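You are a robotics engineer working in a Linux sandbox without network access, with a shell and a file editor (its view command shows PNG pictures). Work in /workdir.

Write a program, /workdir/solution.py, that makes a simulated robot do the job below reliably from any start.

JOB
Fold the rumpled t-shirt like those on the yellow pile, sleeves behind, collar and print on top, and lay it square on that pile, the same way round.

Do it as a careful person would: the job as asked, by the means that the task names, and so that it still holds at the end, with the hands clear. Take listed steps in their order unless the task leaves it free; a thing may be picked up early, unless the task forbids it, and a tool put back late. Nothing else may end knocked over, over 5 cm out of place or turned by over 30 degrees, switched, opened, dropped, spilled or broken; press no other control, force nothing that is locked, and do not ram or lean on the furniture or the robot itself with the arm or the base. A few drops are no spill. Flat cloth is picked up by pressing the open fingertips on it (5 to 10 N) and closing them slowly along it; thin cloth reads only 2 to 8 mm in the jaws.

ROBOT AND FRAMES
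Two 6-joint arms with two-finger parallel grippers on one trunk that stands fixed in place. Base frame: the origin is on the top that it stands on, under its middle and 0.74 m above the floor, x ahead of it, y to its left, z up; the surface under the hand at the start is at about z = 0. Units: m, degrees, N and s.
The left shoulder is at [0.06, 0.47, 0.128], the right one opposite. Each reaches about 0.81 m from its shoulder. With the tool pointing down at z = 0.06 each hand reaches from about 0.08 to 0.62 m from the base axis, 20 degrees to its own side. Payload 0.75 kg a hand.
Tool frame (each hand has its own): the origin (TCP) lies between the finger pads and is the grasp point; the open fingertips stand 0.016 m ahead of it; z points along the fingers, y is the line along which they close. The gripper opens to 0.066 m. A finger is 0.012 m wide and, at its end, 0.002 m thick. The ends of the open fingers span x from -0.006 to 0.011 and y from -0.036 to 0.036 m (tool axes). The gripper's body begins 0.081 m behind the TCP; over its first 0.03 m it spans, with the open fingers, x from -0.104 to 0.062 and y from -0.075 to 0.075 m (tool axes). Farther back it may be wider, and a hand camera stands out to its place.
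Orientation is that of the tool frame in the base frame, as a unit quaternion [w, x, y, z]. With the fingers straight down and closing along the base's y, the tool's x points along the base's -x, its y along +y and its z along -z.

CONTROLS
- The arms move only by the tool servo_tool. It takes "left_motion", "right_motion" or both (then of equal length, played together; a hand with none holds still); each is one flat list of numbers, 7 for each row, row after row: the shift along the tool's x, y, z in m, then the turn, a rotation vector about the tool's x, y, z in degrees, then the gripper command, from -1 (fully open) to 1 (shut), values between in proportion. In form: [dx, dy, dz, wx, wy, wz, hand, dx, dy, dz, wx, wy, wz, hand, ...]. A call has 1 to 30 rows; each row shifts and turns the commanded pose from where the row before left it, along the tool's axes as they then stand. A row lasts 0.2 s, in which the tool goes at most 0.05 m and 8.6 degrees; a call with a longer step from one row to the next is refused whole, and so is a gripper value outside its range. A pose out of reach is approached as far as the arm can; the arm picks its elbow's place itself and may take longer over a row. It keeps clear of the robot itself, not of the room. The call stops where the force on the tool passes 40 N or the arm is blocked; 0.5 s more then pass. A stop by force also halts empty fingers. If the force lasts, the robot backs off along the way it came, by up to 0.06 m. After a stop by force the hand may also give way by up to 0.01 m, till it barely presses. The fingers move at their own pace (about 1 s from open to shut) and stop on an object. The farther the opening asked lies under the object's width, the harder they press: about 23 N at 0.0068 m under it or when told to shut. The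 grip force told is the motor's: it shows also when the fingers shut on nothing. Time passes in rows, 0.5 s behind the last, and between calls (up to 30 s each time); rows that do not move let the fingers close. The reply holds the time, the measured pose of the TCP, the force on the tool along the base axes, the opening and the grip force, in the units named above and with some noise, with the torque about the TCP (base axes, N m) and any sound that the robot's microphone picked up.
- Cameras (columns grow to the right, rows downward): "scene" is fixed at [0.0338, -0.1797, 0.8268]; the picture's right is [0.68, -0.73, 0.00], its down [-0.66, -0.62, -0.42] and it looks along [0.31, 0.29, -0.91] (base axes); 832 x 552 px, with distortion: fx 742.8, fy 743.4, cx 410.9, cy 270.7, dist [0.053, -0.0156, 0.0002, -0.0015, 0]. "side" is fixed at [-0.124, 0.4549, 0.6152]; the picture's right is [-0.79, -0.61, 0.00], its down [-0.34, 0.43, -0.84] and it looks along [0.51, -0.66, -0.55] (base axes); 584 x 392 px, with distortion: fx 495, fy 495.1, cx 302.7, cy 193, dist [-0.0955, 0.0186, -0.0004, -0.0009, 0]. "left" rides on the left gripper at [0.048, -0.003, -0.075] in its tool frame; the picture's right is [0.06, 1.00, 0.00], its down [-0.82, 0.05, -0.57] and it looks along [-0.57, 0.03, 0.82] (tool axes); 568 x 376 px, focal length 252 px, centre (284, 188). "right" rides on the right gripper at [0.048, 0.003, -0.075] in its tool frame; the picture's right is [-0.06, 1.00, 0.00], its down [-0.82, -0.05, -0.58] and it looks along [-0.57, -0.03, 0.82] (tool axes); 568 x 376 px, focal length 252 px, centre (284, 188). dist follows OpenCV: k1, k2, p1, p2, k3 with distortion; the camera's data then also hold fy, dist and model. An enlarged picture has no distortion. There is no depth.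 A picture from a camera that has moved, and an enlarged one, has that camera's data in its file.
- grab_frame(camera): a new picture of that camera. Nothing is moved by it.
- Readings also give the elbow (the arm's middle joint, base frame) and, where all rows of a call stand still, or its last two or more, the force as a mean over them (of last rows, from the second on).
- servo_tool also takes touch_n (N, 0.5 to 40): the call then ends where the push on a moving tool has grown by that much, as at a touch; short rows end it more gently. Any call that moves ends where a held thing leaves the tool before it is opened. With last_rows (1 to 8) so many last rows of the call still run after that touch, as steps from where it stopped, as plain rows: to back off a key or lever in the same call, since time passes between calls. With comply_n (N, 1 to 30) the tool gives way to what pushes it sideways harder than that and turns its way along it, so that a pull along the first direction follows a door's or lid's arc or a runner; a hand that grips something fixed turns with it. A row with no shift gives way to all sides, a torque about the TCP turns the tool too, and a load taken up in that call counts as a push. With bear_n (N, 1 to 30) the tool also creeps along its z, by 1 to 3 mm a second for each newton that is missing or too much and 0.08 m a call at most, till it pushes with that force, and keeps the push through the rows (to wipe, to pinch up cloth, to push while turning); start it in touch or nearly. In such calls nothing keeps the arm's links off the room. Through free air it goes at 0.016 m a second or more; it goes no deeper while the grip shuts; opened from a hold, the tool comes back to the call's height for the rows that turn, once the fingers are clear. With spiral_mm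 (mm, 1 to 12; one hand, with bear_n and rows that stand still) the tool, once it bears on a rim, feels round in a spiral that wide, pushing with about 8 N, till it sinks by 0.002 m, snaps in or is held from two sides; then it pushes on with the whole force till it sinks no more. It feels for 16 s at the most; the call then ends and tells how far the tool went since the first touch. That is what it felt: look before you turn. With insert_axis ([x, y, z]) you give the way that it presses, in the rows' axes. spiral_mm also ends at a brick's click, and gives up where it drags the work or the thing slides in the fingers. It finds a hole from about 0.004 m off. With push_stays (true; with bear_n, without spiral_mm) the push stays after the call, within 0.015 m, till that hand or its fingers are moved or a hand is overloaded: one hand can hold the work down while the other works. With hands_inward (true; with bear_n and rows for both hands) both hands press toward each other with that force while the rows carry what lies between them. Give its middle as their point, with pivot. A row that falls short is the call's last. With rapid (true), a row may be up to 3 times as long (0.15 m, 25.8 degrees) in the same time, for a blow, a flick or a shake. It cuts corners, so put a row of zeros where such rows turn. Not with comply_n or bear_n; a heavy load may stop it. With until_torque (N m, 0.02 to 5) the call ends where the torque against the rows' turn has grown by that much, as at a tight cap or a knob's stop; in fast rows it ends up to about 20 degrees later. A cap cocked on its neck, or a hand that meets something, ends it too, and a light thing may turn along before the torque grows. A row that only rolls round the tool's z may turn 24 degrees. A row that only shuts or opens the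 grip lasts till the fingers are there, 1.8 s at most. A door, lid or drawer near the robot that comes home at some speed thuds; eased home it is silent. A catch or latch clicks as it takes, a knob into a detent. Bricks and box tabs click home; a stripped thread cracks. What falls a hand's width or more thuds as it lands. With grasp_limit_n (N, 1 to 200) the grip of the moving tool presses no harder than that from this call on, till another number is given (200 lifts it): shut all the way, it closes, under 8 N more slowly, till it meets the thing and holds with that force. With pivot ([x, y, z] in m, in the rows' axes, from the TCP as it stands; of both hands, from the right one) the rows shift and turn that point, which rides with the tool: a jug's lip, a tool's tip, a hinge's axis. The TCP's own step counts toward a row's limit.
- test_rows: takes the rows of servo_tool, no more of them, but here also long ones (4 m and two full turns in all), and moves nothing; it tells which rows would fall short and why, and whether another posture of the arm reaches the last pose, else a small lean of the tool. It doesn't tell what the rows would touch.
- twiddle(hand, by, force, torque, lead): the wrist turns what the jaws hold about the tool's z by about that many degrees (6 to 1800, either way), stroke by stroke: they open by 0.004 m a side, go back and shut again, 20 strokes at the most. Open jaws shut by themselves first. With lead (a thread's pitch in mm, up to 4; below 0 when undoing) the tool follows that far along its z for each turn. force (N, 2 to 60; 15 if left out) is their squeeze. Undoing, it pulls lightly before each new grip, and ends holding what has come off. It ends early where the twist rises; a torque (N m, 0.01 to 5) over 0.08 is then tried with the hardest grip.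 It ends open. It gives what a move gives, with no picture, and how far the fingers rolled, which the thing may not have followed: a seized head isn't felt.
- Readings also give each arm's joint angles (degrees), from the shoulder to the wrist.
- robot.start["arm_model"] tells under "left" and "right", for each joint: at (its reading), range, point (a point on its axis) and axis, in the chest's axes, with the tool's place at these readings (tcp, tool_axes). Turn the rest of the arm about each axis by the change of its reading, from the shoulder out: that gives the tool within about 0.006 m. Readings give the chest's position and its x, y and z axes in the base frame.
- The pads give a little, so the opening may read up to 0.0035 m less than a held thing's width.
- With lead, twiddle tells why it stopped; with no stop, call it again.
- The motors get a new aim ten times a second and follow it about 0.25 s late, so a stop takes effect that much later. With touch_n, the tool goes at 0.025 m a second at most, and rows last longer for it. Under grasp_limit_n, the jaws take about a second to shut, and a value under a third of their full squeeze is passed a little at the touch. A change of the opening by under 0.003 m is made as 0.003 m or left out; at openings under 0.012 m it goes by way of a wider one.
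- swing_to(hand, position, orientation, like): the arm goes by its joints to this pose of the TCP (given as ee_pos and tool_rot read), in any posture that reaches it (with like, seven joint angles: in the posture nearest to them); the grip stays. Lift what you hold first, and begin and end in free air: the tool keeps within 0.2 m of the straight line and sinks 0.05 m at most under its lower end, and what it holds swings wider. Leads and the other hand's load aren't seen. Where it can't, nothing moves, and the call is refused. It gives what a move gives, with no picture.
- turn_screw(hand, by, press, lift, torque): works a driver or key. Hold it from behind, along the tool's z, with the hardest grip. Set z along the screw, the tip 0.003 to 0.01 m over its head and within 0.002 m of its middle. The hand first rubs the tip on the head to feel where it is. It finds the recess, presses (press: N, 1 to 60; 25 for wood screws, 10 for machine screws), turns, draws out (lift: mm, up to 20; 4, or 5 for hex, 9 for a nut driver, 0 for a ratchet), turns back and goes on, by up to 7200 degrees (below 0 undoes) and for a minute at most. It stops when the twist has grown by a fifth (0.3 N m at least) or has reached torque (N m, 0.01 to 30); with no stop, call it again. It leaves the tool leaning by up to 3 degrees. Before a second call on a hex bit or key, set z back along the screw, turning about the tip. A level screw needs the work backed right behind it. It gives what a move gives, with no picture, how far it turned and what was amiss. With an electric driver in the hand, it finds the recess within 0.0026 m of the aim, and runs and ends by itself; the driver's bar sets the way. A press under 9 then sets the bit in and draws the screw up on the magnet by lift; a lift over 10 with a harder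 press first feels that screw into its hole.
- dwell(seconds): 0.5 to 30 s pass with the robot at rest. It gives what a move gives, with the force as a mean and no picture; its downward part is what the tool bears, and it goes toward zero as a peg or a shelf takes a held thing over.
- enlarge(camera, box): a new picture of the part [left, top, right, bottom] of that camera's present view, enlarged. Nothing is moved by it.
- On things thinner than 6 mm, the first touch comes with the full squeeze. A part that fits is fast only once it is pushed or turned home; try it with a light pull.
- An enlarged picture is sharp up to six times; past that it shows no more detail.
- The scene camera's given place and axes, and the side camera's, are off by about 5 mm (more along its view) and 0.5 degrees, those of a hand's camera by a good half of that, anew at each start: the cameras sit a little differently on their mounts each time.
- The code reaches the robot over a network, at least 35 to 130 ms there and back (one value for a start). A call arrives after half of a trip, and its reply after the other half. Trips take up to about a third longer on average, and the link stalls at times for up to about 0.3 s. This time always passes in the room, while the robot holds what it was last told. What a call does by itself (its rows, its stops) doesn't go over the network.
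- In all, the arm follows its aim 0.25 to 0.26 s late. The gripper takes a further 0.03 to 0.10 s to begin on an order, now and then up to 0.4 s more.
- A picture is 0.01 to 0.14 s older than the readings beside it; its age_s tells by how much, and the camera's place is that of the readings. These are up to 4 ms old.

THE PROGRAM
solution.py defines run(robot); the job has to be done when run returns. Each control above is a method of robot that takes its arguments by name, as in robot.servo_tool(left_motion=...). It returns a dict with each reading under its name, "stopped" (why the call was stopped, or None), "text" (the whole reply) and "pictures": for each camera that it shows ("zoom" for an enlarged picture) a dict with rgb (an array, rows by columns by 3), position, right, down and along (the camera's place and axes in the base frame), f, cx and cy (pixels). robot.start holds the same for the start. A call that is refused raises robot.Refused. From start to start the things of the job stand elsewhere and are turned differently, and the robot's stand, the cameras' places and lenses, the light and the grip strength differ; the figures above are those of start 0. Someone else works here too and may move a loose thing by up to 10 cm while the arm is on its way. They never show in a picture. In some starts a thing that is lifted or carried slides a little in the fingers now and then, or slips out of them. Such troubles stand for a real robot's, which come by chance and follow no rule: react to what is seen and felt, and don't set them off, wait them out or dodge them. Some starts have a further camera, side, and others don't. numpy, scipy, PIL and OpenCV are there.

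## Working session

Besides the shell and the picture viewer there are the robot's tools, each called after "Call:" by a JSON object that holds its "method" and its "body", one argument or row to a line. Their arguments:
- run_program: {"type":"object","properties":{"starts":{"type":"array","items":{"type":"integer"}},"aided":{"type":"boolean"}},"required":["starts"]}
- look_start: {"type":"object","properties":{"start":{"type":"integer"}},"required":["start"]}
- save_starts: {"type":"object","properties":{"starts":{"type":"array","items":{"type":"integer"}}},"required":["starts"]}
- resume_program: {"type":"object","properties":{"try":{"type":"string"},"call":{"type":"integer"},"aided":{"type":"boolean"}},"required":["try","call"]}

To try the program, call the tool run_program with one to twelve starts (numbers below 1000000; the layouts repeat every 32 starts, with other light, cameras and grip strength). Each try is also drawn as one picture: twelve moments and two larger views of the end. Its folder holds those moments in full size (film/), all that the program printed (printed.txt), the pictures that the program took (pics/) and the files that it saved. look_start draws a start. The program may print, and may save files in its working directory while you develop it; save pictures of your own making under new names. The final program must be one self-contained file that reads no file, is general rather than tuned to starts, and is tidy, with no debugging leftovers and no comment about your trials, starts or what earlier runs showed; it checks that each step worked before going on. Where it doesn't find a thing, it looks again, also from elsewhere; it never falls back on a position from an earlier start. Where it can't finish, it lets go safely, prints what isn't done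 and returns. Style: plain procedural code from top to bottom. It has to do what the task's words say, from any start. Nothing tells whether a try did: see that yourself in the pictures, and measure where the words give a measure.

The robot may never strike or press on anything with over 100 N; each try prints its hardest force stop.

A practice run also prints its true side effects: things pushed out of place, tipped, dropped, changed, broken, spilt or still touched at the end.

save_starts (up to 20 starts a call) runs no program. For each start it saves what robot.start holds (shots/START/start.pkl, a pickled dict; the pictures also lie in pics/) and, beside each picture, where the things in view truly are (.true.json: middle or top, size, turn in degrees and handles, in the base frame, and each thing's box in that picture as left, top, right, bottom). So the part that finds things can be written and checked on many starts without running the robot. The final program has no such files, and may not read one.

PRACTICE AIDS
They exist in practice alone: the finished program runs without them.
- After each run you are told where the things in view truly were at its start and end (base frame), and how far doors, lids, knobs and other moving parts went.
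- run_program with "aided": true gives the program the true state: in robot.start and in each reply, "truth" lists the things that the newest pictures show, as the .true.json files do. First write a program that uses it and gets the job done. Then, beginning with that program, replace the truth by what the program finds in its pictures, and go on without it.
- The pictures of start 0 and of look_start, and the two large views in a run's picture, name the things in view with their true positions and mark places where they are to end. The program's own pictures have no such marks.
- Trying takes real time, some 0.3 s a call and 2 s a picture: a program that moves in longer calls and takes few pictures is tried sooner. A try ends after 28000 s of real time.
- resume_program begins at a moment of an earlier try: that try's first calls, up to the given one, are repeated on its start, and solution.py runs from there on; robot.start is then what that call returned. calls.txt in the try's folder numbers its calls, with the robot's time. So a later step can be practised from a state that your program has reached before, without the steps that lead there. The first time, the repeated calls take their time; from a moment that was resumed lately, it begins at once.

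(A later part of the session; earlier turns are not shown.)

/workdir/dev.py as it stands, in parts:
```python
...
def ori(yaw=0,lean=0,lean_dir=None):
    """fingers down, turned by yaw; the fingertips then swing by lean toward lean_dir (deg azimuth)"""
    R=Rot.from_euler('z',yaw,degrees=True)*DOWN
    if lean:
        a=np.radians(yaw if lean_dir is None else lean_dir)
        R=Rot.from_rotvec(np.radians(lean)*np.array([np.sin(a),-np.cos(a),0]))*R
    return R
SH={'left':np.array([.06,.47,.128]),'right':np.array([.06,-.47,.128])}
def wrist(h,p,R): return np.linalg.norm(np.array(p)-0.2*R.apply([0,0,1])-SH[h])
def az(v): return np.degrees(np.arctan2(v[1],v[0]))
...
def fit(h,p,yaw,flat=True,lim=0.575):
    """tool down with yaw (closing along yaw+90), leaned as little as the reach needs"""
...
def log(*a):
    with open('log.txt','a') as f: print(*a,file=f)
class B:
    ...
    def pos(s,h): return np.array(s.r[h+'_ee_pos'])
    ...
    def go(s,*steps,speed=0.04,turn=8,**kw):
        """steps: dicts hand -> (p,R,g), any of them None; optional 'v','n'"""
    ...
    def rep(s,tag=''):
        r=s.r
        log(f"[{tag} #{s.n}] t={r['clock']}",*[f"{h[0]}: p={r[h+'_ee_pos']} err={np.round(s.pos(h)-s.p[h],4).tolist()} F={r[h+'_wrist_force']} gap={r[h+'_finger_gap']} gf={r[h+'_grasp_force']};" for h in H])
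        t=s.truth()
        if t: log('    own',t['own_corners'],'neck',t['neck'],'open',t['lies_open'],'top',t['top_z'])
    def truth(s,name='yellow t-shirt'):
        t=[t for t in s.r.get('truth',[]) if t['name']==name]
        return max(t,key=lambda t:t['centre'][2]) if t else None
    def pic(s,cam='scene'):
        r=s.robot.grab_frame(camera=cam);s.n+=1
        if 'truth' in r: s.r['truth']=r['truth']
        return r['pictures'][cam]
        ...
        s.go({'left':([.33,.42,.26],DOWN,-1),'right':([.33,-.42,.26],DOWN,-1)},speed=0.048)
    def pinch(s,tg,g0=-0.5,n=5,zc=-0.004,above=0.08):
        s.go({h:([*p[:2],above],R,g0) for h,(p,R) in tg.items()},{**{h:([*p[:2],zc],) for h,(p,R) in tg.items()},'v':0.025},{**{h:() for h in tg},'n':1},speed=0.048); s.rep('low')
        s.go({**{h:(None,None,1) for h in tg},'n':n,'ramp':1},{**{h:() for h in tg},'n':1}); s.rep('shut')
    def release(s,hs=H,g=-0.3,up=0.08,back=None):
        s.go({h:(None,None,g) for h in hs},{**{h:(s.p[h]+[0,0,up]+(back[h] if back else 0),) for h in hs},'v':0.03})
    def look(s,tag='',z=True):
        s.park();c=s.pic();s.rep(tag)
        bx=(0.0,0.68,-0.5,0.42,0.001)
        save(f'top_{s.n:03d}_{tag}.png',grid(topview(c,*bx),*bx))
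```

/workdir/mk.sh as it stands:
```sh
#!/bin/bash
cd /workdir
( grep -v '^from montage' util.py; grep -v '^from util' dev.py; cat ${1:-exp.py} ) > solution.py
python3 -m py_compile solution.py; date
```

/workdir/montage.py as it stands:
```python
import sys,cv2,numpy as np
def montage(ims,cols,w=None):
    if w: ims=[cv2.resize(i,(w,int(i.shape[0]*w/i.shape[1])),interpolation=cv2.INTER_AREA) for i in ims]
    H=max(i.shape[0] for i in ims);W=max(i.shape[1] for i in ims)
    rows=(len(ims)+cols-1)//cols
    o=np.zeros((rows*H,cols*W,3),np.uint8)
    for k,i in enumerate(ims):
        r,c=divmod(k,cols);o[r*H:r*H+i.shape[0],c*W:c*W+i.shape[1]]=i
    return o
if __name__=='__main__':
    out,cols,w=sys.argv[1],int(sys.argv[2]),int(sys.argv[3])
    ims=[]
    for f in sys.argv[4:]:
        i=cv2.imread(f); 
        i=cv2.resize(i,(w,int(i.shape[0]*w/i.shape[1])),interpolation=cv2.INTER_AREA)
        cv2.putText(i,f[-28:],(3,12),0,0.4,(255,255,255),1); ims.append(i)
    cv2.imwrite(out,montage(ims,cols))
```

Call:
{"method": "run_program", "body": {
  "starts": [12,2,13,19,5,4],
  "aided": true
}}

```text
start 12: the program ran to its end; ended at 21 s after 9 calls; force stops 0; side effects: none; picture: runs/009_start12/film.png
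truly, at the start (base frame, m): yellow t-shirt middle [0.236, 0.052, 0.023], its own corners (two of the hem, then the upper outer ends) [[0.325, 0.034, 0.002], [0.285, 0.116, 0.015], [0.22, 0.155, 0.011], [0.227, -0.055, 0.001]], the middle of its top edge [0.151, 0.126, 0.015], 24% lying open; folded white t-shirt middle [0.323, 0.457, 0.071], turned -91.0 degrees; folded white t-shirt middle [0.323, 0.454, 0.05], turned -90.0 degrees; folded yellow t-shirt middle [0.303, -0.365, 0.051], turned -90.0 degrees; folded white t-shirt middle [0.322, 0.449, 0.03], turned -89.0 degrees; folded white t-shirt middle [0.327, 0.456, 0.01], turned -91.0 degrees; folded yellow t-shirt middle [0.303, -0.371, 0.03], turned -89.0 degrees; folded yellow t-shirt middle [0.308, -0.365, 0.01], turned -91.0 degrees
truly, at the end (base frame, m): yellow t-shirt middle [0.402, 0.038, 0.006], its own corners (two of the hem, then the upper outer ends) [[0.245, -0.132, 0.002], [0.214, 0.163, 0.002], [0.477, 0.259, 0.012], [0.453, -0.165, 0.001]], the middle of its top edge [0.406, 0.059, 0.006], 72% lying open; folded white t-shirt middle [0.323, 0.457, 0.071], turned -91.0 degrees; folded white t-shirt middle [0.323, 0.454, 0.05], turned -90.0 degrees; folded yellow t-shirt middle [0.303, -0.365, 0.051], turned -90.0 degrees; folded white t-shirt middle [0.322, 0.449, 0.03], turned -89.0 degrees; folded yellow t-shirt middle [0.303, -0.371, 0.03], turned -89.0 degrees; folded white t-shirt middle [0.327, 0.456, 0.01], turned -91.0 degrees; folded yellow t-shirt middle [0.308, -0.365, 0.01], turned -91.0 degrees; caddy cross wall middle [0.455, -0.763, 0.037], turned 0.0 degrees; marker plate middle [0.335, -0.79, 0.008], turned -90.0 degrees
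real 124.66443419456482

start 2: the program ran to its end; ended at 49 s after 18 calls; force stops 1, the hardest at 40 N; side effects: none; picture: runs/009_start2/film.png
truly, at the start (base frame, m): yellow t-shirt middle [0.337, 0.16, 0.023], its own corners (two of the hem, then the upper outer ends) [[0.423, 0.192, 0.002], [0.345, 0.24, 0.015], [0.27, 0.24, 0.011], [0.386, 0.064, 0.001]], the middle of its top edge [0.226, 0.179, 0.015], 24% lying open; folded white t-shirt middle [0.323, 0.557, 0.071], turned -91.0 degrees; caddy cross wall middle [0.455, -0.663, 0.037], turned 0.0 degrees; folded white t-shirt middle [0.324, 0.554, 0.05], turned -90.0 degrees; folded yellow t-shirt middle [0.303, -0.265, 0.051], turned -90.0 degrees; folded white t-shirt middle [0.322, 0.549, 0.03], turned -89.0 degrees; folded yellow t-shirt middle [0.303, -0.271, 0.03], turned -89.0 degrees; caddy cross wall middle [0.455, -0.701, 0.037], turned 0.0 degrees; folded yellow t-shirt middle [0.308, -0.266, 0.01], turned -91.0 degrees; marker plate middle [0.335, -0.69, 0.008], turned -90.0 degrees; folded white t-shirt middle [0.328, 0.555, 0.01], turned -91.0 degrees; cross wall holder middle [0.455, -0.72, 0.008], turned -90.0 degrees; pink memo block middle [0.245, -0.73, 0.039], turned -90.0 degrees
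truly, at the end (base frame, m): yellow t-shirt middle [0.338, -0.075, 0.014], its own corners (two of the hem, then the upper outer ends) [[0.147, -0.091, 0.028], [0.372, -0.036, 0.036], [0.537, -0.042, 0.009], [0.351, -0.083, 0.001]], the middle of its top edge [0.46, -0.091, 0.007], 38% lying open; folded white t-shirt middle [0.323, 0.557, 0.071], turned -91.0 degrees; folded white t-shirt middle [0.324, 0.554, 0.05], turned -90.0 degrees; folded white t-shirt middle [0.322, 0.549, 0.03], turned -89.0 degrees; folded yellow t-shirt middle [0.303, -0.265, 0.051], turned -90.0 degrees; folded yellow t-shirt middle [0.303, -0.271, 0.03], turned -89.0 degrees; folded white t-shirt middle [0.328, 0.555, 0.01], turned -91.0 degrees; folded yellow t-shirt middle [0.308, -0.266, 0.01], turned -91.0 degrees; caddy cross wall middle [0.455, -0.663, 0.037], turned 0.0 degrees; marker plate middle [0.335, -0.69, 0.008], turned -90.0 degrees; caddy cross wall middle [0.455, -0.701, 0.037], turned 0.0 degrees; pink memo block middle [0.245, -0.73, 0.039], turned -90.0 degrees; cross wall holder middle [0.455, -0.72, 0.008], turned -90.0 degrees
STOPPED stopped in row 17 (left hand): the force on the tool passed its limit at 40 N (the readings are from after the stop); the commanded pose is now the measured one
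STOPPED stopped in row 1 (right hand): the held thing left the tool; the commanded pose is now the measured one
real 179.0329020023346

start 13: the program ran to its end; ended at 23 s after 9 calls; force stops 0; side effects: none; picture: runs/009_start13/film.png
truly, at the start (base frame, m): yellow t-shirt middle [0.321, 0.117, 0.023], its own corners (two of the hem, then the upper outer ends) [[0.394, 0.172, 0.002], [0.306, 0.197, 0.015], [0.234, 0.175, 0.011], [0.394, 0.039, 0.001]], the middle of its top edge [0.209, 0.105, 0.015], 24% lying open; folded white t-shirt middle [0.323, 0.507, 0.071], turned -91.0 degrees; folded white t-shirt middle [0.323, 0.504, 0.05], turned -90.0 degrees; folded white t-shirt middle [0.322, 0.499, 0.03], turned -89.0 degrees; folded yellow t-shirt middle [0.303, -0.315, 0.051], turned -90.0 degrees; folded white t-shirt middle [0.327, 0.506, 0.01], turned -91.0 degrees; folded yellow t-shirt middle [0.303, -0.321, 0.03], turned -89.0 degrees; folded yellow t-shirt middle [0.308, -0.315, 0.01], turned -91.0 degrees
truly, at the end (base frame, m): yellow t-shirt middle [0.398, 0.033, 0.006], its own corners (two of the hem, then the upper outer ends) [[0.233, -0.127, 0.002], [0.217, 0.158, 0.002], [0.466, 0.256, 0.012], [0.447, -0.174, 0.008]], the middle of its top edge [0.396, 0.052, 0.006], 71% lying open; folded white t-shirt middle [0.323, 0.507, 0.071], turned -91.0 degrees; folded white t-shirt middle [0.323, 0.504, 0.05], turned -90.0 degrees; folded yellow t-shirt middle [0.303, -0.315, 0.051], turned -90.0 degrees; folded white t-shirt middle [0.322, 0.499, 0.03], turned -89.0 degrees; folded yellow t-shirt middle [0.303, -0.321, 0.03], turned -89.0 degrees; folded white t-shirt middle [0.327, 0.506, 0.01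], turned -91.0 degrees; folded yellow t-shirt middle [0.308, -0.315, 0.01], turned -91.0 degrees; caddy cross wall middle [0.455, -0.713, 0.037], turned 0.0 degrees; marker plate middle [0.335, -0.74, 0.008], turned -90.0 degrees; caddy cross wall middle [0.455, -0.751, 0.037], turned 0.0 degrees; cross wall holder middle [0.455, -0.77, 0.008], turned -90.0 degrees
real 128.37649130821228

start 19: the program ran to its end; ended at 41 s after 18 calls; force stops 2, the hardest at 53 N; side effects: none; picture: runs/009_start19/film.png
truly, at the start (base frame, m): yellow t-shirt middle [0.227, 0.099, 0.023], its own corners (two of the hem, then the upper outer ends) [[0.303, 0.15, 0.002], [0.216, 0.179, 0.015], [0.143, 0.161, 0.011], [0.297, 0.017, 0.001]], the middle of its top edge [0.115, 0.091, 0.015], 23% lying open; folded white t-shirt middle [0.273, 0.507, 0.071], turned -91.0 degrees; folded white t-shirt middle [0.274, 0.504, 0.05], turned -90.0 degrees; folded yellow t-shirt middle [0.253, -0.315, 0.051], turned -90.0 degrees; folded white t-shirt middle [0.272, 0.499, 0.03], turned -89.0 degrees; folded yellow t-shirt middle [0.253, -0.321, 0.03], turned -89.0 degrees; folded white t-shirt middle [0.278, 0.505, 0.01], turned -91.0 degrees; folded yellow t-shirt middle [0.258, -0.316, 0.01], turned -91.0 degrees; caddy cross wall middle [0.405, -0.713, 0.037], turned 0.0 degrees; caddy cross wall middle [0.405, -0.751, 0.037], turned 0.0 degrees; marker plate middle [0.285, -0.74, 0.008], turned -90.0 degrees; cross wall holder middle [0.405, -0.77, 0.008], turned -90.0 degrees; pink memo block middle [0.195, -0.78, 0.039], turned -90.0 degrees
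truly, at the end (base frame, m): yellow t-shirt middle [0.278, 0.032, 0.005], its own corners (two of the hem, then the upper outer ends) [[0.154, -0.116, 0.019], [0.153, 0.157, 0.017], [0.363, 0.248, 0.01], [0.381, -0.155, 0.008]], the middle of its top edge [0.452, 0.039, 0.002], 84% lying open; folded white t-shirt middle [0.273, 0.507, 0.071], turned -91.0 degrees; folded white t-shirt middle [0.274, 0.504, 0.05], turned -90.0 degrees; folded yellow t-shirt middle [0.253, -0.315, 0.051], turned -90.0 degrees; folded white t-shirt middle [0.272, 0.499, 0.03], turned -89.0 degrees; folded yellow t-shirt middle [0.253, -0.321, 0.03], turned -89.0 degrees; folded white t-shirt middle [0.278, 0.505, 0.01], turned -91.0 degrees; folded yellow t-shirt middle [0.258, -0.316, 0.01], turned -91.0 degrees; caddy cross wall middle [0.405, -0.713, 0.037], turned 0.0 degrees; caddy cross wall middle [0.405, -0.751, 0.037], turned 0.0 degrees; marker plate middle [0.285, -0.74, 0.008], turned -90.0 degrees; cross wall holder middle [0.405, -0.77, 0.008], turned -90.0 degrees; pink memo block middle [0.195, -0.78, 0.039], turned -90.0 degrees
STOPPED stopped in row 17 (left hand): the force on the tool passed its limit at 43 N (the readings are from after the stop); the commanded pose is now the measured one
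STOPPED stopped in row 1 (left hand): the force on the tool passed its limit at 53 N (the readings are from after the stop); the commanded pose is now the measured one
real 158.5426962375641

start 5: the program ran to its end; ended at 38 s after 18 calls; force stops 1, the hardest at 47 N; side effects: none; picture: runs/009_start5/film.png
truly, at the start (base frame, m): yellow t-shirt middle [0.276, 0.049, 0.023], its own corners (two of the hem, then the upper outer ends) [[0.365, 0.069, 0.002], [0.294, 0.127, 0.015], [0.22, 0.136, 0.011], [0.312, -0.053, 0.001]], the middle of its top edge [0.169, 0.081, 0.015], 24% lying open; folded white t-shirt middle [0.323, 0.507, 0.071], turned -91.0 degrees; folded yellow t-shirt middle [0.303, -0.315, 0.051], turned -90.0 degrees; folded white t-shirt middle [0.323, 0.504, 0.05], turned -90.0 degrees; folded white t-shirt middle [0.322, 0.499, 0.03], turned -89.0 degrees; folded yellow t-shirt middle [0.303, -0.321, 0.03], turned -89.0 degrees; folded yellow t-shirt middle [0.308, -0.315, 0.01], turned -91.0 degrees; folded white t-shirt middle [0.327, 0.506, 0.01], turned -91.0 degrees
truly, at the end (base frame, m): yellow t-shirt middle [0.363, 0.04, 0.006], its own corners (two of the hem, then the upper outer ends) [[0.499, -0.104, 0.014], [0.504, 0.171, 0.016], [0.262, 0.245, 0.011], [0.267, -0.094, 0.029]], the middle of its top edge [0.224, 0.048, 0.005], 80% lying open; folded white t-shirt middle [0.323, 0.507, 0.071], turned -91.0 degrees; folded white t-shirt middle [0.323, 0.504, 0.05], turned -90.0 degrees; folded yellow t-shirt middle [0.303, -0.315, 0.051], turned -90.0 degrees; folded white t-shirt middle [0.322, 0.499, 0.03], turned -89.0 degrees; folded yellow t-shirt middle [0.303, -0.321, 0.03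], turned -89.0 degrees; folded white t-shirt middle [0.327, 0.506, 0.01], turned -91.0 degrees; folded yellow t-shirt middle [0.308, -0.315, 0.01], turned -91.0 degrees; caddy cross wall middle [0.455, -0.713, 0.037], turned 0.0 degrees; marker plate middle [0.335, -0.74, 0.008], turned -90.0 degrees; caddy cross wall middle [0.455, -0.751, 0.037], turned 0.0 degrees; cross wall holder middle [0.455, -0.77, 0.008], turned -90.0 degrees
STOPPED stopped in row 13 (left hand): the force on the tool passed its limit at 47 N (the readings are from after the stop); the commanded pose is now the measured one
real 160.6223521232605

start 4: the program ran to its end; ended at 44 s after 18 calls; force stops 0; side effects: none; picture: runs/009_start4/film.png
truly, at the start (base frame, m): yellow t-shirt middle [0.261, 0.073, 0.023], its own corners (two of the hem, then the upper outer ends) [[0.343, 0.111, 0.002], [0.262, 0.153, 0.015], [0.187, 0.146, 0.011], [0.317, -0.019, 0.001]], the middle of its top edge [0.149, 0.082, 0.015], 24% lying open; folded white t-shirt middle [0.323, 0.507, 0.071], turned -91.0 degrees; folded white t-shirt middle [0.324, 0.504, 0.05], turned -90.0 degrees; folded white t-shirt middle [0.322, 0.499, 0.03], turned -89.0 degrees; folded white t-shirt middle [0.328, 0.505, 0.01], turned -91.0 degrees; folded yellow t-shirt middle [0.303, -0.315, 0.051], turned -90.0 degrees; folded yellow t-shirt middle [0.303, -0.321, 0.03], turned -89.0 degrees; folded yellow t-shirt middle [0.308, -0.316, 0.01], turned -91.0 degrees
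truly, at the end (base frame, m): yellow t-shirt middle [0.29, 0.027, 0.005], its own corners (two of the hem, then the upper outer ends) [[0.154, -0.104, 0.02], [0.147, 0.167, 0.012], [0.373, 0.229, 0.014], [0.375, -0.189, 0.009]], the middle of its top edge [0.464, 0.026, 0.002], 85% lying open; folded white t-shirt middle [0.323, 0.507, 0.071], turned -91.0 degrees; folded white t-shirt middle [0.324, 0.504, 0.05], turned -90.0 degrees; folded yellow t-shirt middle [0.303, -0.315, 0.051], turned -90.0 degrees; folded white t-shirt middle [0.322, 0.499, 0.03], turned -89.0 degrees; folded yellow t-shirt middle [0.303, -0.321, 0.03], turned -89.0 degrees; folded white t-shirt middle [0.328, 0.505, 0.01], turned -91.0 degrees; folded yellow t-shirt middle [0.308, -0.316, 0.01], turned -91.0 degrees; caddy cross wall middle [0.455, -0.713, 0.037], turned 0.0 degrees; marker plate middle [0.335, -0.74, 0.008], turned -90.0 degrees; caddy cross wall middle [0.455, -0.751, 0.037], turned 0.0 degrees; cross wall holder middle [0.455, -0.77, 0.008], turned -90.0 degrees
real 177.8371684551239
```

```bash
cd /workdir; cat > tops.sh <<'E'
#!/bin/bash
cd /workdir/runs; n=${1:-$(ls | tail -1 | cut -c1-3)}
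python3 ../montage.py ../v/a.png ${2:-4} ${3:-480} ${n}_*/${4:-top_*}.png
E
chmod +x tops.sh; ./tops.sh; grep -h -E "NOTE|STOP|REACH|cannot" runs/009*/log.txt | cut -c1-250; cat runs/009_start2/log.txt | cut -c1-250
```

```text
STOPPED stopped in row 17 (left hand): the force on the tool passed its limit at 43 N (the readings are from after the stop); the commanded pose is now the measured one
STOPPED stopped in row 1 (left hand): the force on the tool passed its limit at 53 N (the readings are from after the stop); the commanded pose is now the measured one
STOPPED stopped in row 17 (left hand): the force on the tool passed its limit at 40 N (the readings are from after the stop); the commanded pose is now the measured one
STOPPED stopped in row 1 (right hand): the held thing left the tool; the commanded pose is now the measured one
STOPPED stopped in row 13 (left hand): the force on the tool passed its limit at 47 N (the readings are from after the stop); the commanded pose is now the measured one
[ #0] t=0.0 l: p=[0.3659, 0.464, 0.2934] err=[0.0, 0.0, 0.0] F=[0.4, 0.1, -0.7] gap=0.066 gf=0.2; r: p=[0.3955, -0.47, 0.2045] err=[0.0, 0.0, 0.0] F=[-0.3, -0.4, 0.5] gap=0.066 gf=0.0;
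    own [[0.423, 0.192, 0.002], [0.345, 0.24, 0.015], [0.27, 0.24, 0.011], [0.386, 0.064, 0.001]] neck [0.226, 0.179, 0.015] open 0.24 top 0.06
STOPPED stopped in row 17 (left hand): the force on the tool passed its limit at 40 N (the readings are from after the stop); the commanded pose is now the measured one
[low #1] t=4.3 l: p=[0.2804, 0.2329, 0.0192] err=[0.0, 0.0, 0.0] F=[-3.9, 5.6, 3.0] gap=0.0496 gf=0.1; r: p=[0.4087, 0.082, 0.0179] err=[0.0, 0.0, 0.0] F=[2.4, 4.7, 3.0] gap=0.0499 gf=0.1;
    own [[0.423, 0.192, 0.002], [0.347, 0.237, 0.007], [0.276, 0.238, 0.002], [0.391, 0.072, 0.001]] neck [0.233, 0.181, 0.017] open 0.22 top 0.053
[shut #2] t=16.6 l: p=[0.2818, 0.232, 0.0197] err=[0.0014, -0.0009, 0.0005] F=[2.8, -3.0, 4.1] gap=0.0039 gf=27.2; r: p=[0.4081, 0.0816, 0.0178] err=[-0.0006, -0.0004, -0.0001] F=[1.6, 2.2, 0.2] gap=0.0019 gf=8.3;
    own [[0.423, 0.192, 0.002], [0.35, 0.238, 0.005], [0.282, 0.231, 0.003], [0.391, 0.069, 0.001]] neck [0.229, 0.183, 0.015] open 0.23 top 0.055
[lift #3] t=20.0 l: p=[0.3052, 0.2516, 0.3299] err=[0.0052, -0.0034, -0.0101] F=[-1.0, -1.0, -9.1] gap=0.0039 gf=26.4; r: p=[0.3025, -0.1714, 0.3316] err=[0.0025, 0.0036, -0.0084] F=[-2.4, 1.5, -9.5] gap=0.0019 gf=8.7;
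    own [[0.335, -0.103, 0.067], [0.318, 0.175, 0.052], [0.305, 0.253, 0.313], [0.306, -0.155, 0.295]] neck [0.253, 0.078, 0.254] open 0.22 top 0.33
[laid #6] t=24.6 l: p=[0.1739, 0.2527, 0.0271] err=[0.0039, -0.0023, 0.0021] F=[4.1, -8.5, -0.2] gap=0.0039 gf=26.9; r: p=[0.1744, -0.1718, 0.0324] err=[0.0044, 0.0032, 0.0074] F=[1.8, 4.8, 4.5] gap=0.0019 gf=9.3;
    own [[0.413, -0.104, 0.002], [0.42, 0.188, 0.005], [0.175, 0.253, 0.01], [0.181, -0.154, 0.006]] neck [0.193, 0.084, 0.002] open 0.72 top 0.031
[a #9] t=29.4 l: p=[0.3289, 0.4201, 0.2577] err=[-0.0011, 0.0001, -0.0023] F=[-10.1, 1.1, -8.3] gap=0.0658 gf=0.0; r: p=[0.3272, -0.4241, 0.2586] err=[-0.0028, -0.0041, -0.0014] F=[-10.2, -1.1, -8.5] gap=0.0657 gf=0.0;
    own [[0.41, -0.104, 0.002], [0.42, 0.189, 0.004], [0.149, 0.272, 0.011], [0.177, -0.146, 0.005]] neck [0.192, 0.087, 0.002] open 0.74 top 0.03
[low #10] t=32.9 l: p=[0.4154, 0.1757, 0.0177] err=[0.0074, -0.0053, 0.0217] F=[1.8, -0.6, 24.6] gap=0.0423 gf=0.1; r: p=[0.4009, -0.0927, 0.0163] err=[0.0029, 0.0033, 0.0203] F=[2.1, 2.2, 21.5] gap=0.0437 gf=3.2;
    own [[0.41, -0.103, 0.002], [0.425, 0.184, 0.002], [0.149, 0.272, 0.011], [0.177, -0.146, 0.005]] neck [0.192, 0.087, 0.002] open 0.75 top 0.03
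STOPPED stopped in row 1 (right hand): the held thing left the tool; the commanded pose is now the measured one
[shut #11] t=34.5 l: p=[0.4151, 0.1721, 0.0183] err=[0.0, 0.0, 0.0] F=[3.0, -2.7, 2.6] gap=0.0343 gf=0.4; r: p=[0.4013, -0.0929, 0.0163] err=[0.0, 0.0, 0.0] F=[-4.0, -3.3, 0.2] gap=0.0348 gf=0.0;
    own [[0.41, -0.105, 0.002], [0.425, 0.184, 0.002], [0.15, 0.272, 0.011], [0.177, -0.146, 0.005]] neck [0.192, 0.087, 0.002] open 0.75 top 0.03
[lift #12] t=37.9 l: p=[0.35, 0.1775, 0.4687] err=[0.0, -0.0025, -0.0113] F=[0.2, 0.1, -6.0] gap=0.0 gf=19.4; r: p=[0.3511, -0.0947, 0.4669] err=[0.0011, 0.0053, -0.0131] F=[4.3, 3.9, -0.6] gap=0.0032 gf=26.7;
    own [[0.364, -0.086, 0.466], [0.421, -0.201, 0.244], [0.391, -0.018, 0.029], [0.335, -0.095, 0.179]] neck [0.367, -0.12, 0.077] open 0.15 top 0.477
[laid #15] t=43.1 l: p=[0.1436, 0.1781, 0.0304] err=[0.0036, -0.0019, 0.0054] F=[1.4, -3.6, 5.4] gap=0.0 gf=18.9; r: p=[0.1456, -0.0973, 0.0311] err=[0.0056, 0.0027, 0.0061] F=[0.7, 3.8, 5.2] gap=0.003 gf=27.2;
    own [[0.151, -0.093, 0.018], [0.371, -0.038, 0.04], [0.537, -0.042, 0.009], [0.351, -0.083, 0.001]] neck [0.459, -0.091, 0.007] open 0.38 top 0.062
[b #18] t=48.5 l: p=[0.3259, 0.4216, 0.2574] err=[-0.0041, 0.0016, -0.0026] F=[-10.1, 0.6, -9.7] gap=0.066 gf=0.0; r: p=[0.324, -0.4222, 0.2585] err=[-0.006, -0.0022, -0.0015] F=[-10.2, -1.0, -9.1] gap=0.066 gf=0.0;
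    own [[0.147, -0.091, 0.028], [0.372, -0.036, 0.036], [0.537, -0.042, 0.009], [0.351, -0.083, 0.001]] neck [0.46, -0.091, 0.007] open 0.38 top 0.059
```

View /workdir/v/a.png

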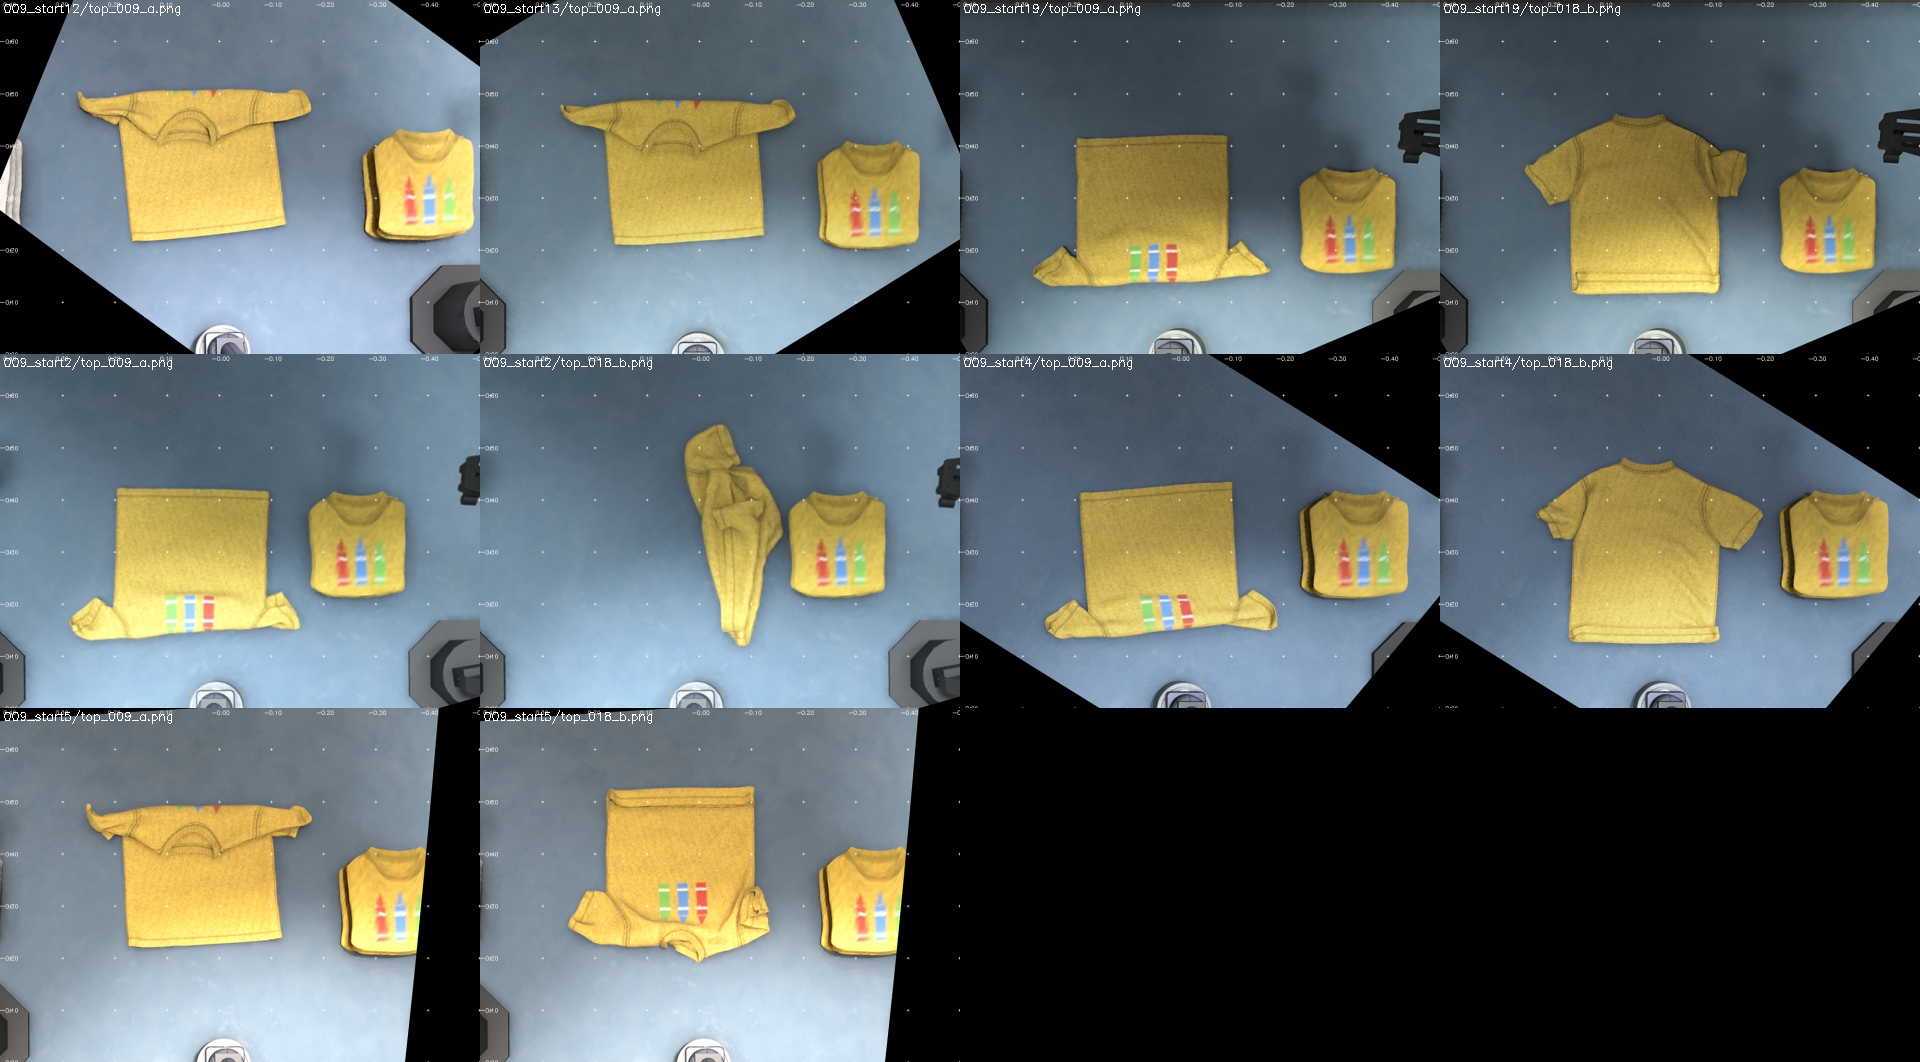

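```bash
cd /workdir; python3 - <<'E'
s=open('dev.py').read()
i=s.index("    def pinch(");j=s.index("    def release(")
s=s[:i]+'''    def press(s,hs,f=11):
        for k in range(4):
            st={}
            for h in hs:
                miss=f-s.r[h+'_wrist_force'][2]
                if abs(miss)>2: st[h]=(s.p[h]-[0,0,np.clip(miss/1000+(0.003 if miss>0 else 0),-.008,.012)],)
            if not st: break
            s.go(st)
    def pinch(s,tg,g0=-0.5,above=0.06,z0=0.014,pics=False,f=11):
        s.go({h:([*p[:2],above],R,g0) for h,(p,R) in tg.items()},speed=0.048)
        if pics:
            for h in tg: s.pic(h)
        s.go({h:([*(p[:2]-np.clip(s.pos(h)-s.p[h],-.01,.01)[:2]*.7),z0],) for h,(p,R) in tg.items()},speed=0.02); s.rep('low')
        s.press(tg,f); s.rep('pressed')
        if pics:
            for h in tg: s.pic(h)
        s.go({h:(None,None,1) for h in tg}); s.rep('shut')
        if pics:
            for h in tg: s.pic(h)
'''+s[j:]
open('dev.py','w').write(s)
E
cat > common.py <<'E'
def two(x,yc,w,z,yaw=0,lean=0,lim=0.575):
    o={}
    for h,sg in (('left',1),('right',-1)):
        p=np.array([x,yc+sg*w,z]); o[h]=(p,reach(h,p,ori(yaw*sg,lean,0),lim))
    return o
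def reach(h,p,R,lim=0.575):
    a=np.radians(az(np.array(p)-SH[h]))
    for l in range(90):
        Q=Rot.from_rotvec(np.radians(l)*np.array([np.sin(a),-np.cos(a),0]))*R
        if wrist(h,p,Q)<=lim: return Q
    log('OUT OF REACH',h,p); return R
def cuffs(b,yc=.04):
    t=b.truth(); b.rep()
    o=np.array(t['own_corners'])
    d=o[2]-o[3]; a=az(d)-90
    Rz=Rot.from_euler('z',a,degrees=True)
    pl=o[2]+Rz.apply([0,0.0,0]);pr=o[3]+Rz.apply([0.022,0.0,0])
    Rl=fit('left',[*pl[:2],.06],a);Rr=fit('right',[*pr[:2],.06],a+20)
    b.pinch({'left':(pl,Rl),'right':(pr,Rr)},above=0.08,z0=0.02)
    b.go({h:([*b.p[h][:2],0.1],) for h in H},two(.36,yc,.15,.26),two(.46,yc,.215,.33),two(.45,yc,.215,.24),two(.32,yc,.215,.13),two(.2,yc,.215,.05),two(.17,yc,.215,.025),speed=0.04);b.rep('laid')
    b.release()
def arc(h,p0,p1,R0,R1,hgt,n=8,zend=0.03):
    out=[]
    for i in range(1,n+1):
        t=i/n; u=(1-np.cos(np.pi*t))/2
        p=np.array([*(p0[:2]+(p1[:2]-p0[:2])*u),0.02+(zend-0.02)*t+hgt*np.sin(np.pi*t)])
        out.append((p,reach(h,p,R0*Rot.from_rotvec((R0.inv()*R1).as_rotvec()*t))))
    return out
def arcs(b,spec,n=8,**kw):
    A={h:arc(h,b.p[h],np.array(p1),b.R[h],R1,hg,n,**kw) for h,(p1,R1,hg) in spec.items()}
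    b.go(*[{h:A[h][i] for h in A} for i in range(n)])
E
cat > exp.py <<'E'
def run(robot):
    T=time.time()
    b=B(robot); c=b.truth()['centre']
    V={(0.236,0.052):0,(0.321,0.117):1,(0.227,0.099):2,(0.276,0.049):3,(0.261,0.073):4,(0.337,0.16):5}[tuple(c[:2])]
    yc=.03;cuffs(b,yc)
    o=np.array(b.truth()['own_corners'])
    # yaw of left hand (mirrored for right), inset along x, inset along y, opening, release lean
    yaw,ix,iy,g0,ln=[(90,0.002,0.012,-0.2,0),(90,0.002,0.012,-0.2,40),(0,0.006,0.002,-0.2,40),(-45,0.004,0.004,-0.2,40),(0,0.012,0.008,-0.3,45),(-45,0.008,0.008,-0.5,40)][V]
    pl=o[1]+[-ix,-iy,0];pr=o[0]+[-ix,iy,0]
    b.pinch({'left':(pl,reach('left',[*pl[:2],.06],ori(yaw))),'right':(pr,reach('right',[*pr[:2],.06],ori(-yaw)))},g0=g0,pics=True)
    w=0.145-iy+0.002
    b.go({h:([*b.p[h][:2],0.07],) for h in H},two(.42,yc,w,.28,yaw),two(.48,yc,w,.44,yaw),speed=0.04);b.rep('lift');b.pic('left');b.pic('side')
    b.go(two(.48,yc,w,.36,yaw),two(.31,yc,w,.16,yaw,ln/2),two(.18,yc,w,.05,yaw,ln),two(.14,yc,w,.025,yaw,ln),speed=0.04)
    b.rep('laid');b.pic('left');b.release(back={h:np.array([-.02,0,0]) for h in H} if 0 else None);b.look('b')
    print('real',time.time()-T)
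E
sed -i 's#cat ${1:-exp.py}#cat common.py ${1:-exp.py}#' mk.sh; ./mk.sh
```

```text
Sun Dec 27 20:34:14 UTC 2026
```

Call:
{"method": "run_program", "body": {
  "starts": [12,13,19,5,4,2],
  "aided": true
}}

```text
start 12: the program ran to its end; ended at 35 s after 29 calls; force stops 0; side effects: none; picture: runs/010_start12/film.png
truly, at the start (base frame, m): yellow t-shirt middle [0.236, 0.052, 0.023], its own corners (two of the hem, then the upper outer ends) [[0.325, 0.034, 0.002], [0.285, 0.116, 0.015], [0.22, 0.155, 0.011], [0.227, -0.055, 0.001]], the middle of its top edge [0.151, 0.126, 0.015], 24% lying open; folded white t-shirt middle [0.323, 0.457, 0.071], turned -91.0 degrees; folded white t-shirt middle [0.323, 0.454, 0.05], turned -90.0 degrees; folded yellow t-shirt middle [0.303, -0.365, 0.051], turned -90.0 degrees; folded white t-shirt middle [0.322, 0.449, 0.03], turned -89.0 degrees; folded white t-shirt middle [0.327, 0.456, 0.01], turned -91.0 degrees; folded yellow t-shirt middle [0.303, -0.371, 0.03], turned -89.0 degrees; folded yellow t-shirt middle [0.308, -0.365, 0.01], turned -91.0 degrees
truly, at the end (base frame, m): yellow t-shirt middle [0.312, 0.039, 0.006], its own corners (two of the hem, then the upper outer ends) [[0.127, -0.11, 0.025], [0.148, 0.169, 0.022], [0.396, 0.243, 0.008], [0.407, -0.076, 0.031]], the middle of its top edge [0.48, 0.039, 0.004], 86% lying open; folded white t-shirt middle [0.323, 0.457, 0.071], turned -91.0 degrees; folded white t-shirt middle [0.323, 0.454, 0.05], turned -90.0 degrees; folded yellow t-shirt middle [0.303, -0.365, 0.051], turned -90.0 degrees; folded white t-shirt middle [0.322, 0.449, 0.03], turned -89.0 degrees; folded yellow t-shirt middle [0.303, -0.371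, 0.03], turned -89.0 degrees; folded white t-shirt middle [0.327, 0.456, 0.01], turned -91.0 degrees; folded yellow t-shirt middle [0.308, -0.365, 0.01], turned -91.0 degrees; caddy cross wall middle [0.455, -0.763, 0.037], turned 0.0 degrees; marker plate middle [0.335, -0.79, 0.008], turned -90.0 degrees
real 132.4726366996765

start 13: the program ran to its end; ended at 38 s after 30 calls; force stops 0; side effects: none; picture: runs/010_start13/film.png
truly, at the start (base frame, m): yellow t-shirt middle [0.321, 0.117, 0.023], its own corners (two of the hem, then the upper outer ends) [[0.394, 0.172, 0.002], [0.306, 0.197, 0.015], [0.234, 0.175, 0.011], [0.394, 0.039, 0.001]], the middle of its top edge [0.209, 0.105, 0.015], 24% lying open; folded white t-shirt middle [0.323, 0.507, 0.071], turned -91.0 degrees; folded white t-shirt middle [0.323, 0.504, 0.05], turned -90.0 degrees; folded white t-shirt middle [0.322, 0.499, 0.03], turned -89.0 degrees; folded yellow t-shirt middle [0.303, -0.315, 0.051], turned -90.0 degrees; folded white t-shirt middle [0.327, 0.506, 0.01], turned -91.0 degrees; folded yellow t-shirt middle [0.303, -0.321, 0.03], turned -89.0 degrees; folded yellow t-shirt middle [0.308, -0.315, 0.01], turned -91.0 degrees
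truly, at the end (base frame, m): yellow t-shirt middle [0.389, 0.032, 0.012], its own corners (two of the hem, then the upper outer ends) [[0.221, -0.031, 0.022], [0.245, 0.184, 0.007], [0.489, 0.172, 0.006], [0.485, -0.128, 0.006]], the middle of its top edge [0.494, 0.018, 0.002], 62% lying open; folded white t-shirt middle [0.323, 0.507, 0.071], turned -91.0 degrees; folded white t-shirt middle [0.323, 0.504, 0.05], turned -90.0 degrees; folded yellow t-shirt middle [0.303, -0.315, 0.051], turned -90.0 degrees; folded white t-shirt middle [0.322, 0.499, 0.03], turned -89.0 degrees; folded yellow t-shirt middle [0.303, -0.321, 0.03], turned -89.0 degrees; folded white t-shirt middle [0.327, 0.506, 0.01], turned -91.0 degrees; folded yellow t-shirt middle [0.308, -0.315, 0.01], turned -91.0 degrees; caddy cross wall middle [0.455, -0.713, 0.037], turned 0.0 degrees
real 133.9663224220276

start 19: the program ran to its end; ended at 36 s after 27 calls; force stops 0; side effects: none; picture: runs/010_start19/film.png
truly, at the start (base frame, m): yellow t-shirt middle [0.227, 0.099, 0.023], its own corners (two of the hem, then the upper outer ends) [[0.303, 0.15, 0.002], [0.216, 0.179, 0.015], [0.143, 0.161, 0.011], [0.297, 0.017, 0.001]], the middle of its top edge [0.115, 0.091, 0.015], 23% lying open; folded white t-shirt middle [0.273, 0.507, 0.071], turned -91.0 degrees; folded white t-shirt middle [0.274, 0.504, 0.05], turned -90.0 degrees; folded yellow t-shirt middle [0.253, -0.315, 0.051], turned -90.0 degrees; folded white t-shirt middle [0.272, 0.499, 0.03], turned -89.0 degrees; folded yellow t-shirt middle [0.253, -0.321, 0.03], turned -89.0 degrees; folded white t-shirt middle [0.278, 0.505, 0.01], turned -91.0 degrees; folded yellow t-shirt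 middle [0.258, -0.316, 0.01], turned -91.0 degrees; caddy cross wall middle [0.405, -0.713, 0.037], turned 0.0 degrees; caddy cross wall middle [0.405, -0.751, 0.037], turned 0.0 degrees; marker plate middle [0.285, -0.74, 0.008], turned -90.0 degrees; cross wall holder middle [0.405, -0.77, 0.008], turned -90.0 degrees; pink memo block middle [0.195, -0.78, 0.039], turned -90.0 degrees
truly, at the end (base frame, m): yellow t-shirt middle [0.304, 0.045, 0.007], its own corners (two of the hem, then the upper outer ends) [[0.128, -0.078, 0.028], [0.142, 0.184, 0.022], [0.408, 0.208, 0.032], [0.419, -0.081, 0.029]], the middle of its top edge [0.465, 0.058, 0.006], 78% lying open; folded white t-shirt middle [0.273, 0.507, 0.071], turned -91.0 degrees; folded white t-shirt middle [0.274, 0.504, 0.05], turned -90.0 degrees; folded yellow t-shirt middle [0.253, -0.317, 0.051], turned -89.0 degrees; folded white t-shirt middle [0.272, 0.499, 0.03], turned -89.0 degrees; folded yellow t-shirt middle [0.253, -0.322, 0.03], turned -89.0 degrees; folded white t-shirt middle [0.278, 0.505, 0.01], turned -91.0 degrees; folded yellow t-shirt middle [0.258, -0.316, 0.01], turned -91.0 degrees; caddy cross wall middle [0.405, -0.713, 0.037], turned 0.0 degrees; caddy cross wall middle [0.405, -0.751, 0.037], turned 0.0 degrees; marker plate middle [0.285, -0.74, 0.008], turned -90.0 degrees; cross wall holder middle [0.405, -0.77, 0.008], turned -90.0 degrees; pink memo block middle [0.195, -0.78, 0.039], turned -90.0 degrees
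real 148.7063329219818

start 5: the program ran to its end; ended at 38 s after 30 calls; force stops 0; side effects: none; picture: runs/010_start5/film.png
truly, at the start (base frame, m): yellow t-shirt middle [0.276, 0.049, 0.023], its own corners (two of the hem, then the upper outer ends) [[0.365, 0.069, 0.002], [0.294, 0.127, 0.015], [0.22, 0.136, 0.011], [0.312, -0.053, 0.001]], the middle of its top edge [0.169, 0.081, 0.015], 24% lying open; folded white t-shirt middle [0.323, 0.507, 0.071], turned -91.0 degrees; folded yellow t-shirt middle [0.303, -0.315, 0.051], turned -90.0 degrees; folded white t-shirt middle [0.323, 0.504, 0.05], turned -90.0 degrees; folded white t-shirt middle [0.322, 0.499, 0.03], turned -89.0 degrees; folded yellow t-shirt middle [0.303, -0.321, 0.03], turned -89.0 degrees; folded yellow t-shirt middle [0.308, -0.315, 0.01], turned -91.0 degrees; folded white t-shirt middle [0.327, 0.506, 0.01], turned -91.0 degrees
truly, at the end (base frame, m): yellow t-shirt middle [0.322, 0.051, 0.007], its own corners (two of the hem, then the upper outer ends) [[0.14, -0.092, 0.01], [0.122, 0.176, 0.012], [0.384, 0.231, 0.004], [0.438, -0.151, 0.008]], the middle of its top edge [0.485, 0.068, 0.002], 87% lying open; folded white t-shirt middle [0.323, 0.507, 0.071], turned -91.0 degrees; folded white t-shirt middle [0.323, 0.504, 0.05], turned -90.0 degrees; folded yellow t-shirt middle [0.303, -0.315, 0.051], turned -90.0 degrees; folded white t-shirt middle [0.322, 0.499, 0.03], turned -89.0 degrees; folded yellow t-shirt middle [0.303, -0.321, 0.03], turned -89.0 degrees; folded white t-shirt middle [0.327, 0.506, 0.01], turned -91.0 degrees; folded yellow t-shirt middle [0.308, -0.315, 0.01], turned -91.0 degrees; caddy cross wall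 middle [0.455, -0.713, 0.037], turned 0.0 degrees; marker plate middle [0.335, -0.74, 0.008], turned -90.0 degrees; caddy cross wall middle [0.455, -0.751, 0.037], turned 0.0 degrees; cross wall holder middle [0.455, -0.77, 0.008], turned -90.0 degrees
real 153.20713424682617

start 4: the program ran to its end; ended at 37 s after 28 calls; force stops 0; side effects: none; picture: runs/010_start4/film.png
truly, at the start (base frame, m): yellow t-shirt middle [0.261, 0.073, 0.023], its own corners (two of the hem, then the upper outer ends) [[0.343, 0.111, 0.002], [0.262, 0.153, 0.015], [0.187, 0.146, 0.011], [0.317, -0.019, 0.001]], the middle of its top edge [0.149, 0.082, 0.015], 24% lying open; folded white t-shirt middle [0.323, 0.507, 0.071], turned -91.0 degrees; folded white t-shirt middle [0.324, 0.504, 0.05], turned -90.0 degrees; folded white t-shirt middle [0.322, 0.499, 0.03], turned -89.0 degrees; folded white t-shirt middle [0.328, 0.505, 0.01], turned -91.0 degrees; folded yellow t-shirt middle [0.303, -0.315, 0.051], turned -90.0 degrees; folded yellow t-shirt middle [0.303, -0.321, 0.03], turned -89.0 degrees; folded yellow t-shirt middle [0.308, -0.316, 0.01], turned -91.0 degrees
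truly, at the end (base frame, m): yellow t-shirt middle [0.303, 0.027, 0.007], its own corners (two of the hem, then the upper outer ends) [[0.181, -0.11, 0.015], [0.163, 0.16, 0.021], [0.411, 0.166, 0.027], [0.405, -0.102, 0.035]], the middle of its top edge [0.462, 0.026, 0.004], 76% lying open; folded white t-shirt middle [0.323, 0.507, 0.071], turned -91.0 degrees; folded white t-shirt middle [0.324, 0.504, 0.05], turned -90.0 degrees; folded yellow t-shirt middle [0.303, -0.315, 0.051], turned -90.0 degrees; folded white t-shirt middle [0.322, 0.499, 0.03], turned -89.0 degrees; folded yellow t-shirt middle [0.303, -0.321, 0.03], turned -89.0 degrees; folded white t-shirt middle [0.328, 0.505, 0.01], turned -91.0 degrees; folded yellow t-shirt middle [0.308, -0.316, 0.01], turned -91.0 degrees; caddy cross wall middle [0.455, -0.713, 0.037], turned 0.0 degrees; marker plate middle [0.335, -0.74, 0.008], turned -90.0 degrees; caddy cross wall middle [0.455, -0.751, 0.037], turned 0.0 degrees; cross wall holder middle [0.455, -0.77, 0.008], turned -90.0 degrees
real 152.5479462146759

start 2: the program ran to its end; ended at 37 s after 28 calls; force stops 1, the hardest at 40 N; side effects: none; picture: runs/010_start2/film.png
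truly, at the start (base frame, m): yellow t-shirt middle [0.337, 0.16, 0.023], its own corners (two of the hem, then the upper outer ends) [[0.423, 0.192, 0.002], [0.345, 0.24, 0.015], [0.27, 0.24, 0.011], [0.386, 0.064, 0.001]], the middle of its top edge [0.226, 0.179, 0.015], 24% lying open; folded white t-shirt middle [0.323, 0.557, 0.071], turned -91.0 degrees; caddy cross wall middle [0.455, -0.663, 0.037], turned 0.0 degrees; folded white t-shirt middle [0.324, 0.554, 0.05], turned -90.0 degrees; folded yellow t-shirt middle [0.303, -0.265, 0.051], turned -90.0 degrees; folded white t-shirt middle [0.322, 0.549, 0.03], turned -89.0 degrees; folded yellow t-shirt middle [0.303, -0.271, 0.03], turned -89.0 degrees; caddy cross wall middle [0.455, -0.701, 0.037], turned 0.0 degrees; folded yellow t-shirt middle [0.308, -0.266, 0.01], turned -91.0 degrees; marker plate middle [0.335, -0.69, 0.008], turned -90.0 degrees; folded white t-shirt middle [0.328, 0.555, 0.01], turned -91.0 degrees; cross wall holder middle [0.455, -0.72, 0.008], turned -90.0 degrees; pink memo block middle [0.245, -0.73, 0.039], turned -90.0 degrees
truly, at the end (base frame, m): yellow t-shirt middle [0.444, 0.006, 0.019], its own corners (two of the hem, then the upper outer ends) [[0.549, -0.041, 0.004], [0.504, 0.112, 0.006], [0.416, 0.164, 0.006], [0.414, -0.145, 0.001]], the middle of its top edge [0.498, 0.006, 0.004], 31% lying open; folded white t-shirt middle [0.323, 0.557, 0.071], turned -91.0 degrees; folded white t-shirt middle [0.324, 0.554, 0.05], turned -90.0 degrees; folded white t-shirt middle [0.322, 0.549, 0.03], turned -89.0 degrees; folded yellow t-shirt middle [0.299, -0.269, 0.051], turned -84.0 degrees; folded yellow t-shirt middle [0.301, -0.271, 0.03], turned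 -87.0 degrees; folded white t-shirt middle [0.328, 0.555, 0.01], turned -91.0 degrees; folded yellow t-shirt middle [0.307, -0.266, 0.01], turned -90.0 degrees; caddy cross wall middle [0.455, -0.663, 0.037], turned 0.0 degrees; marker plate middle [0.335, -0.69, 0.008], turned -90.0 degrees; caddy cross wall middle [0.455, -0.701, 0.037], turned 0.0 degrees; pink memo block middle [0.245, -0.73, 0.039], turned -90.0 degrees; cross wall holder middle [0.455, -0.72, 0.008], turned -90.0 degrees
STOPPED stopped in row 6 (right hand): the force on the tool passed its limit at 40 N (the readings are from after the stop); the commanded pose is now the measured one
real 152.3764042854309
```

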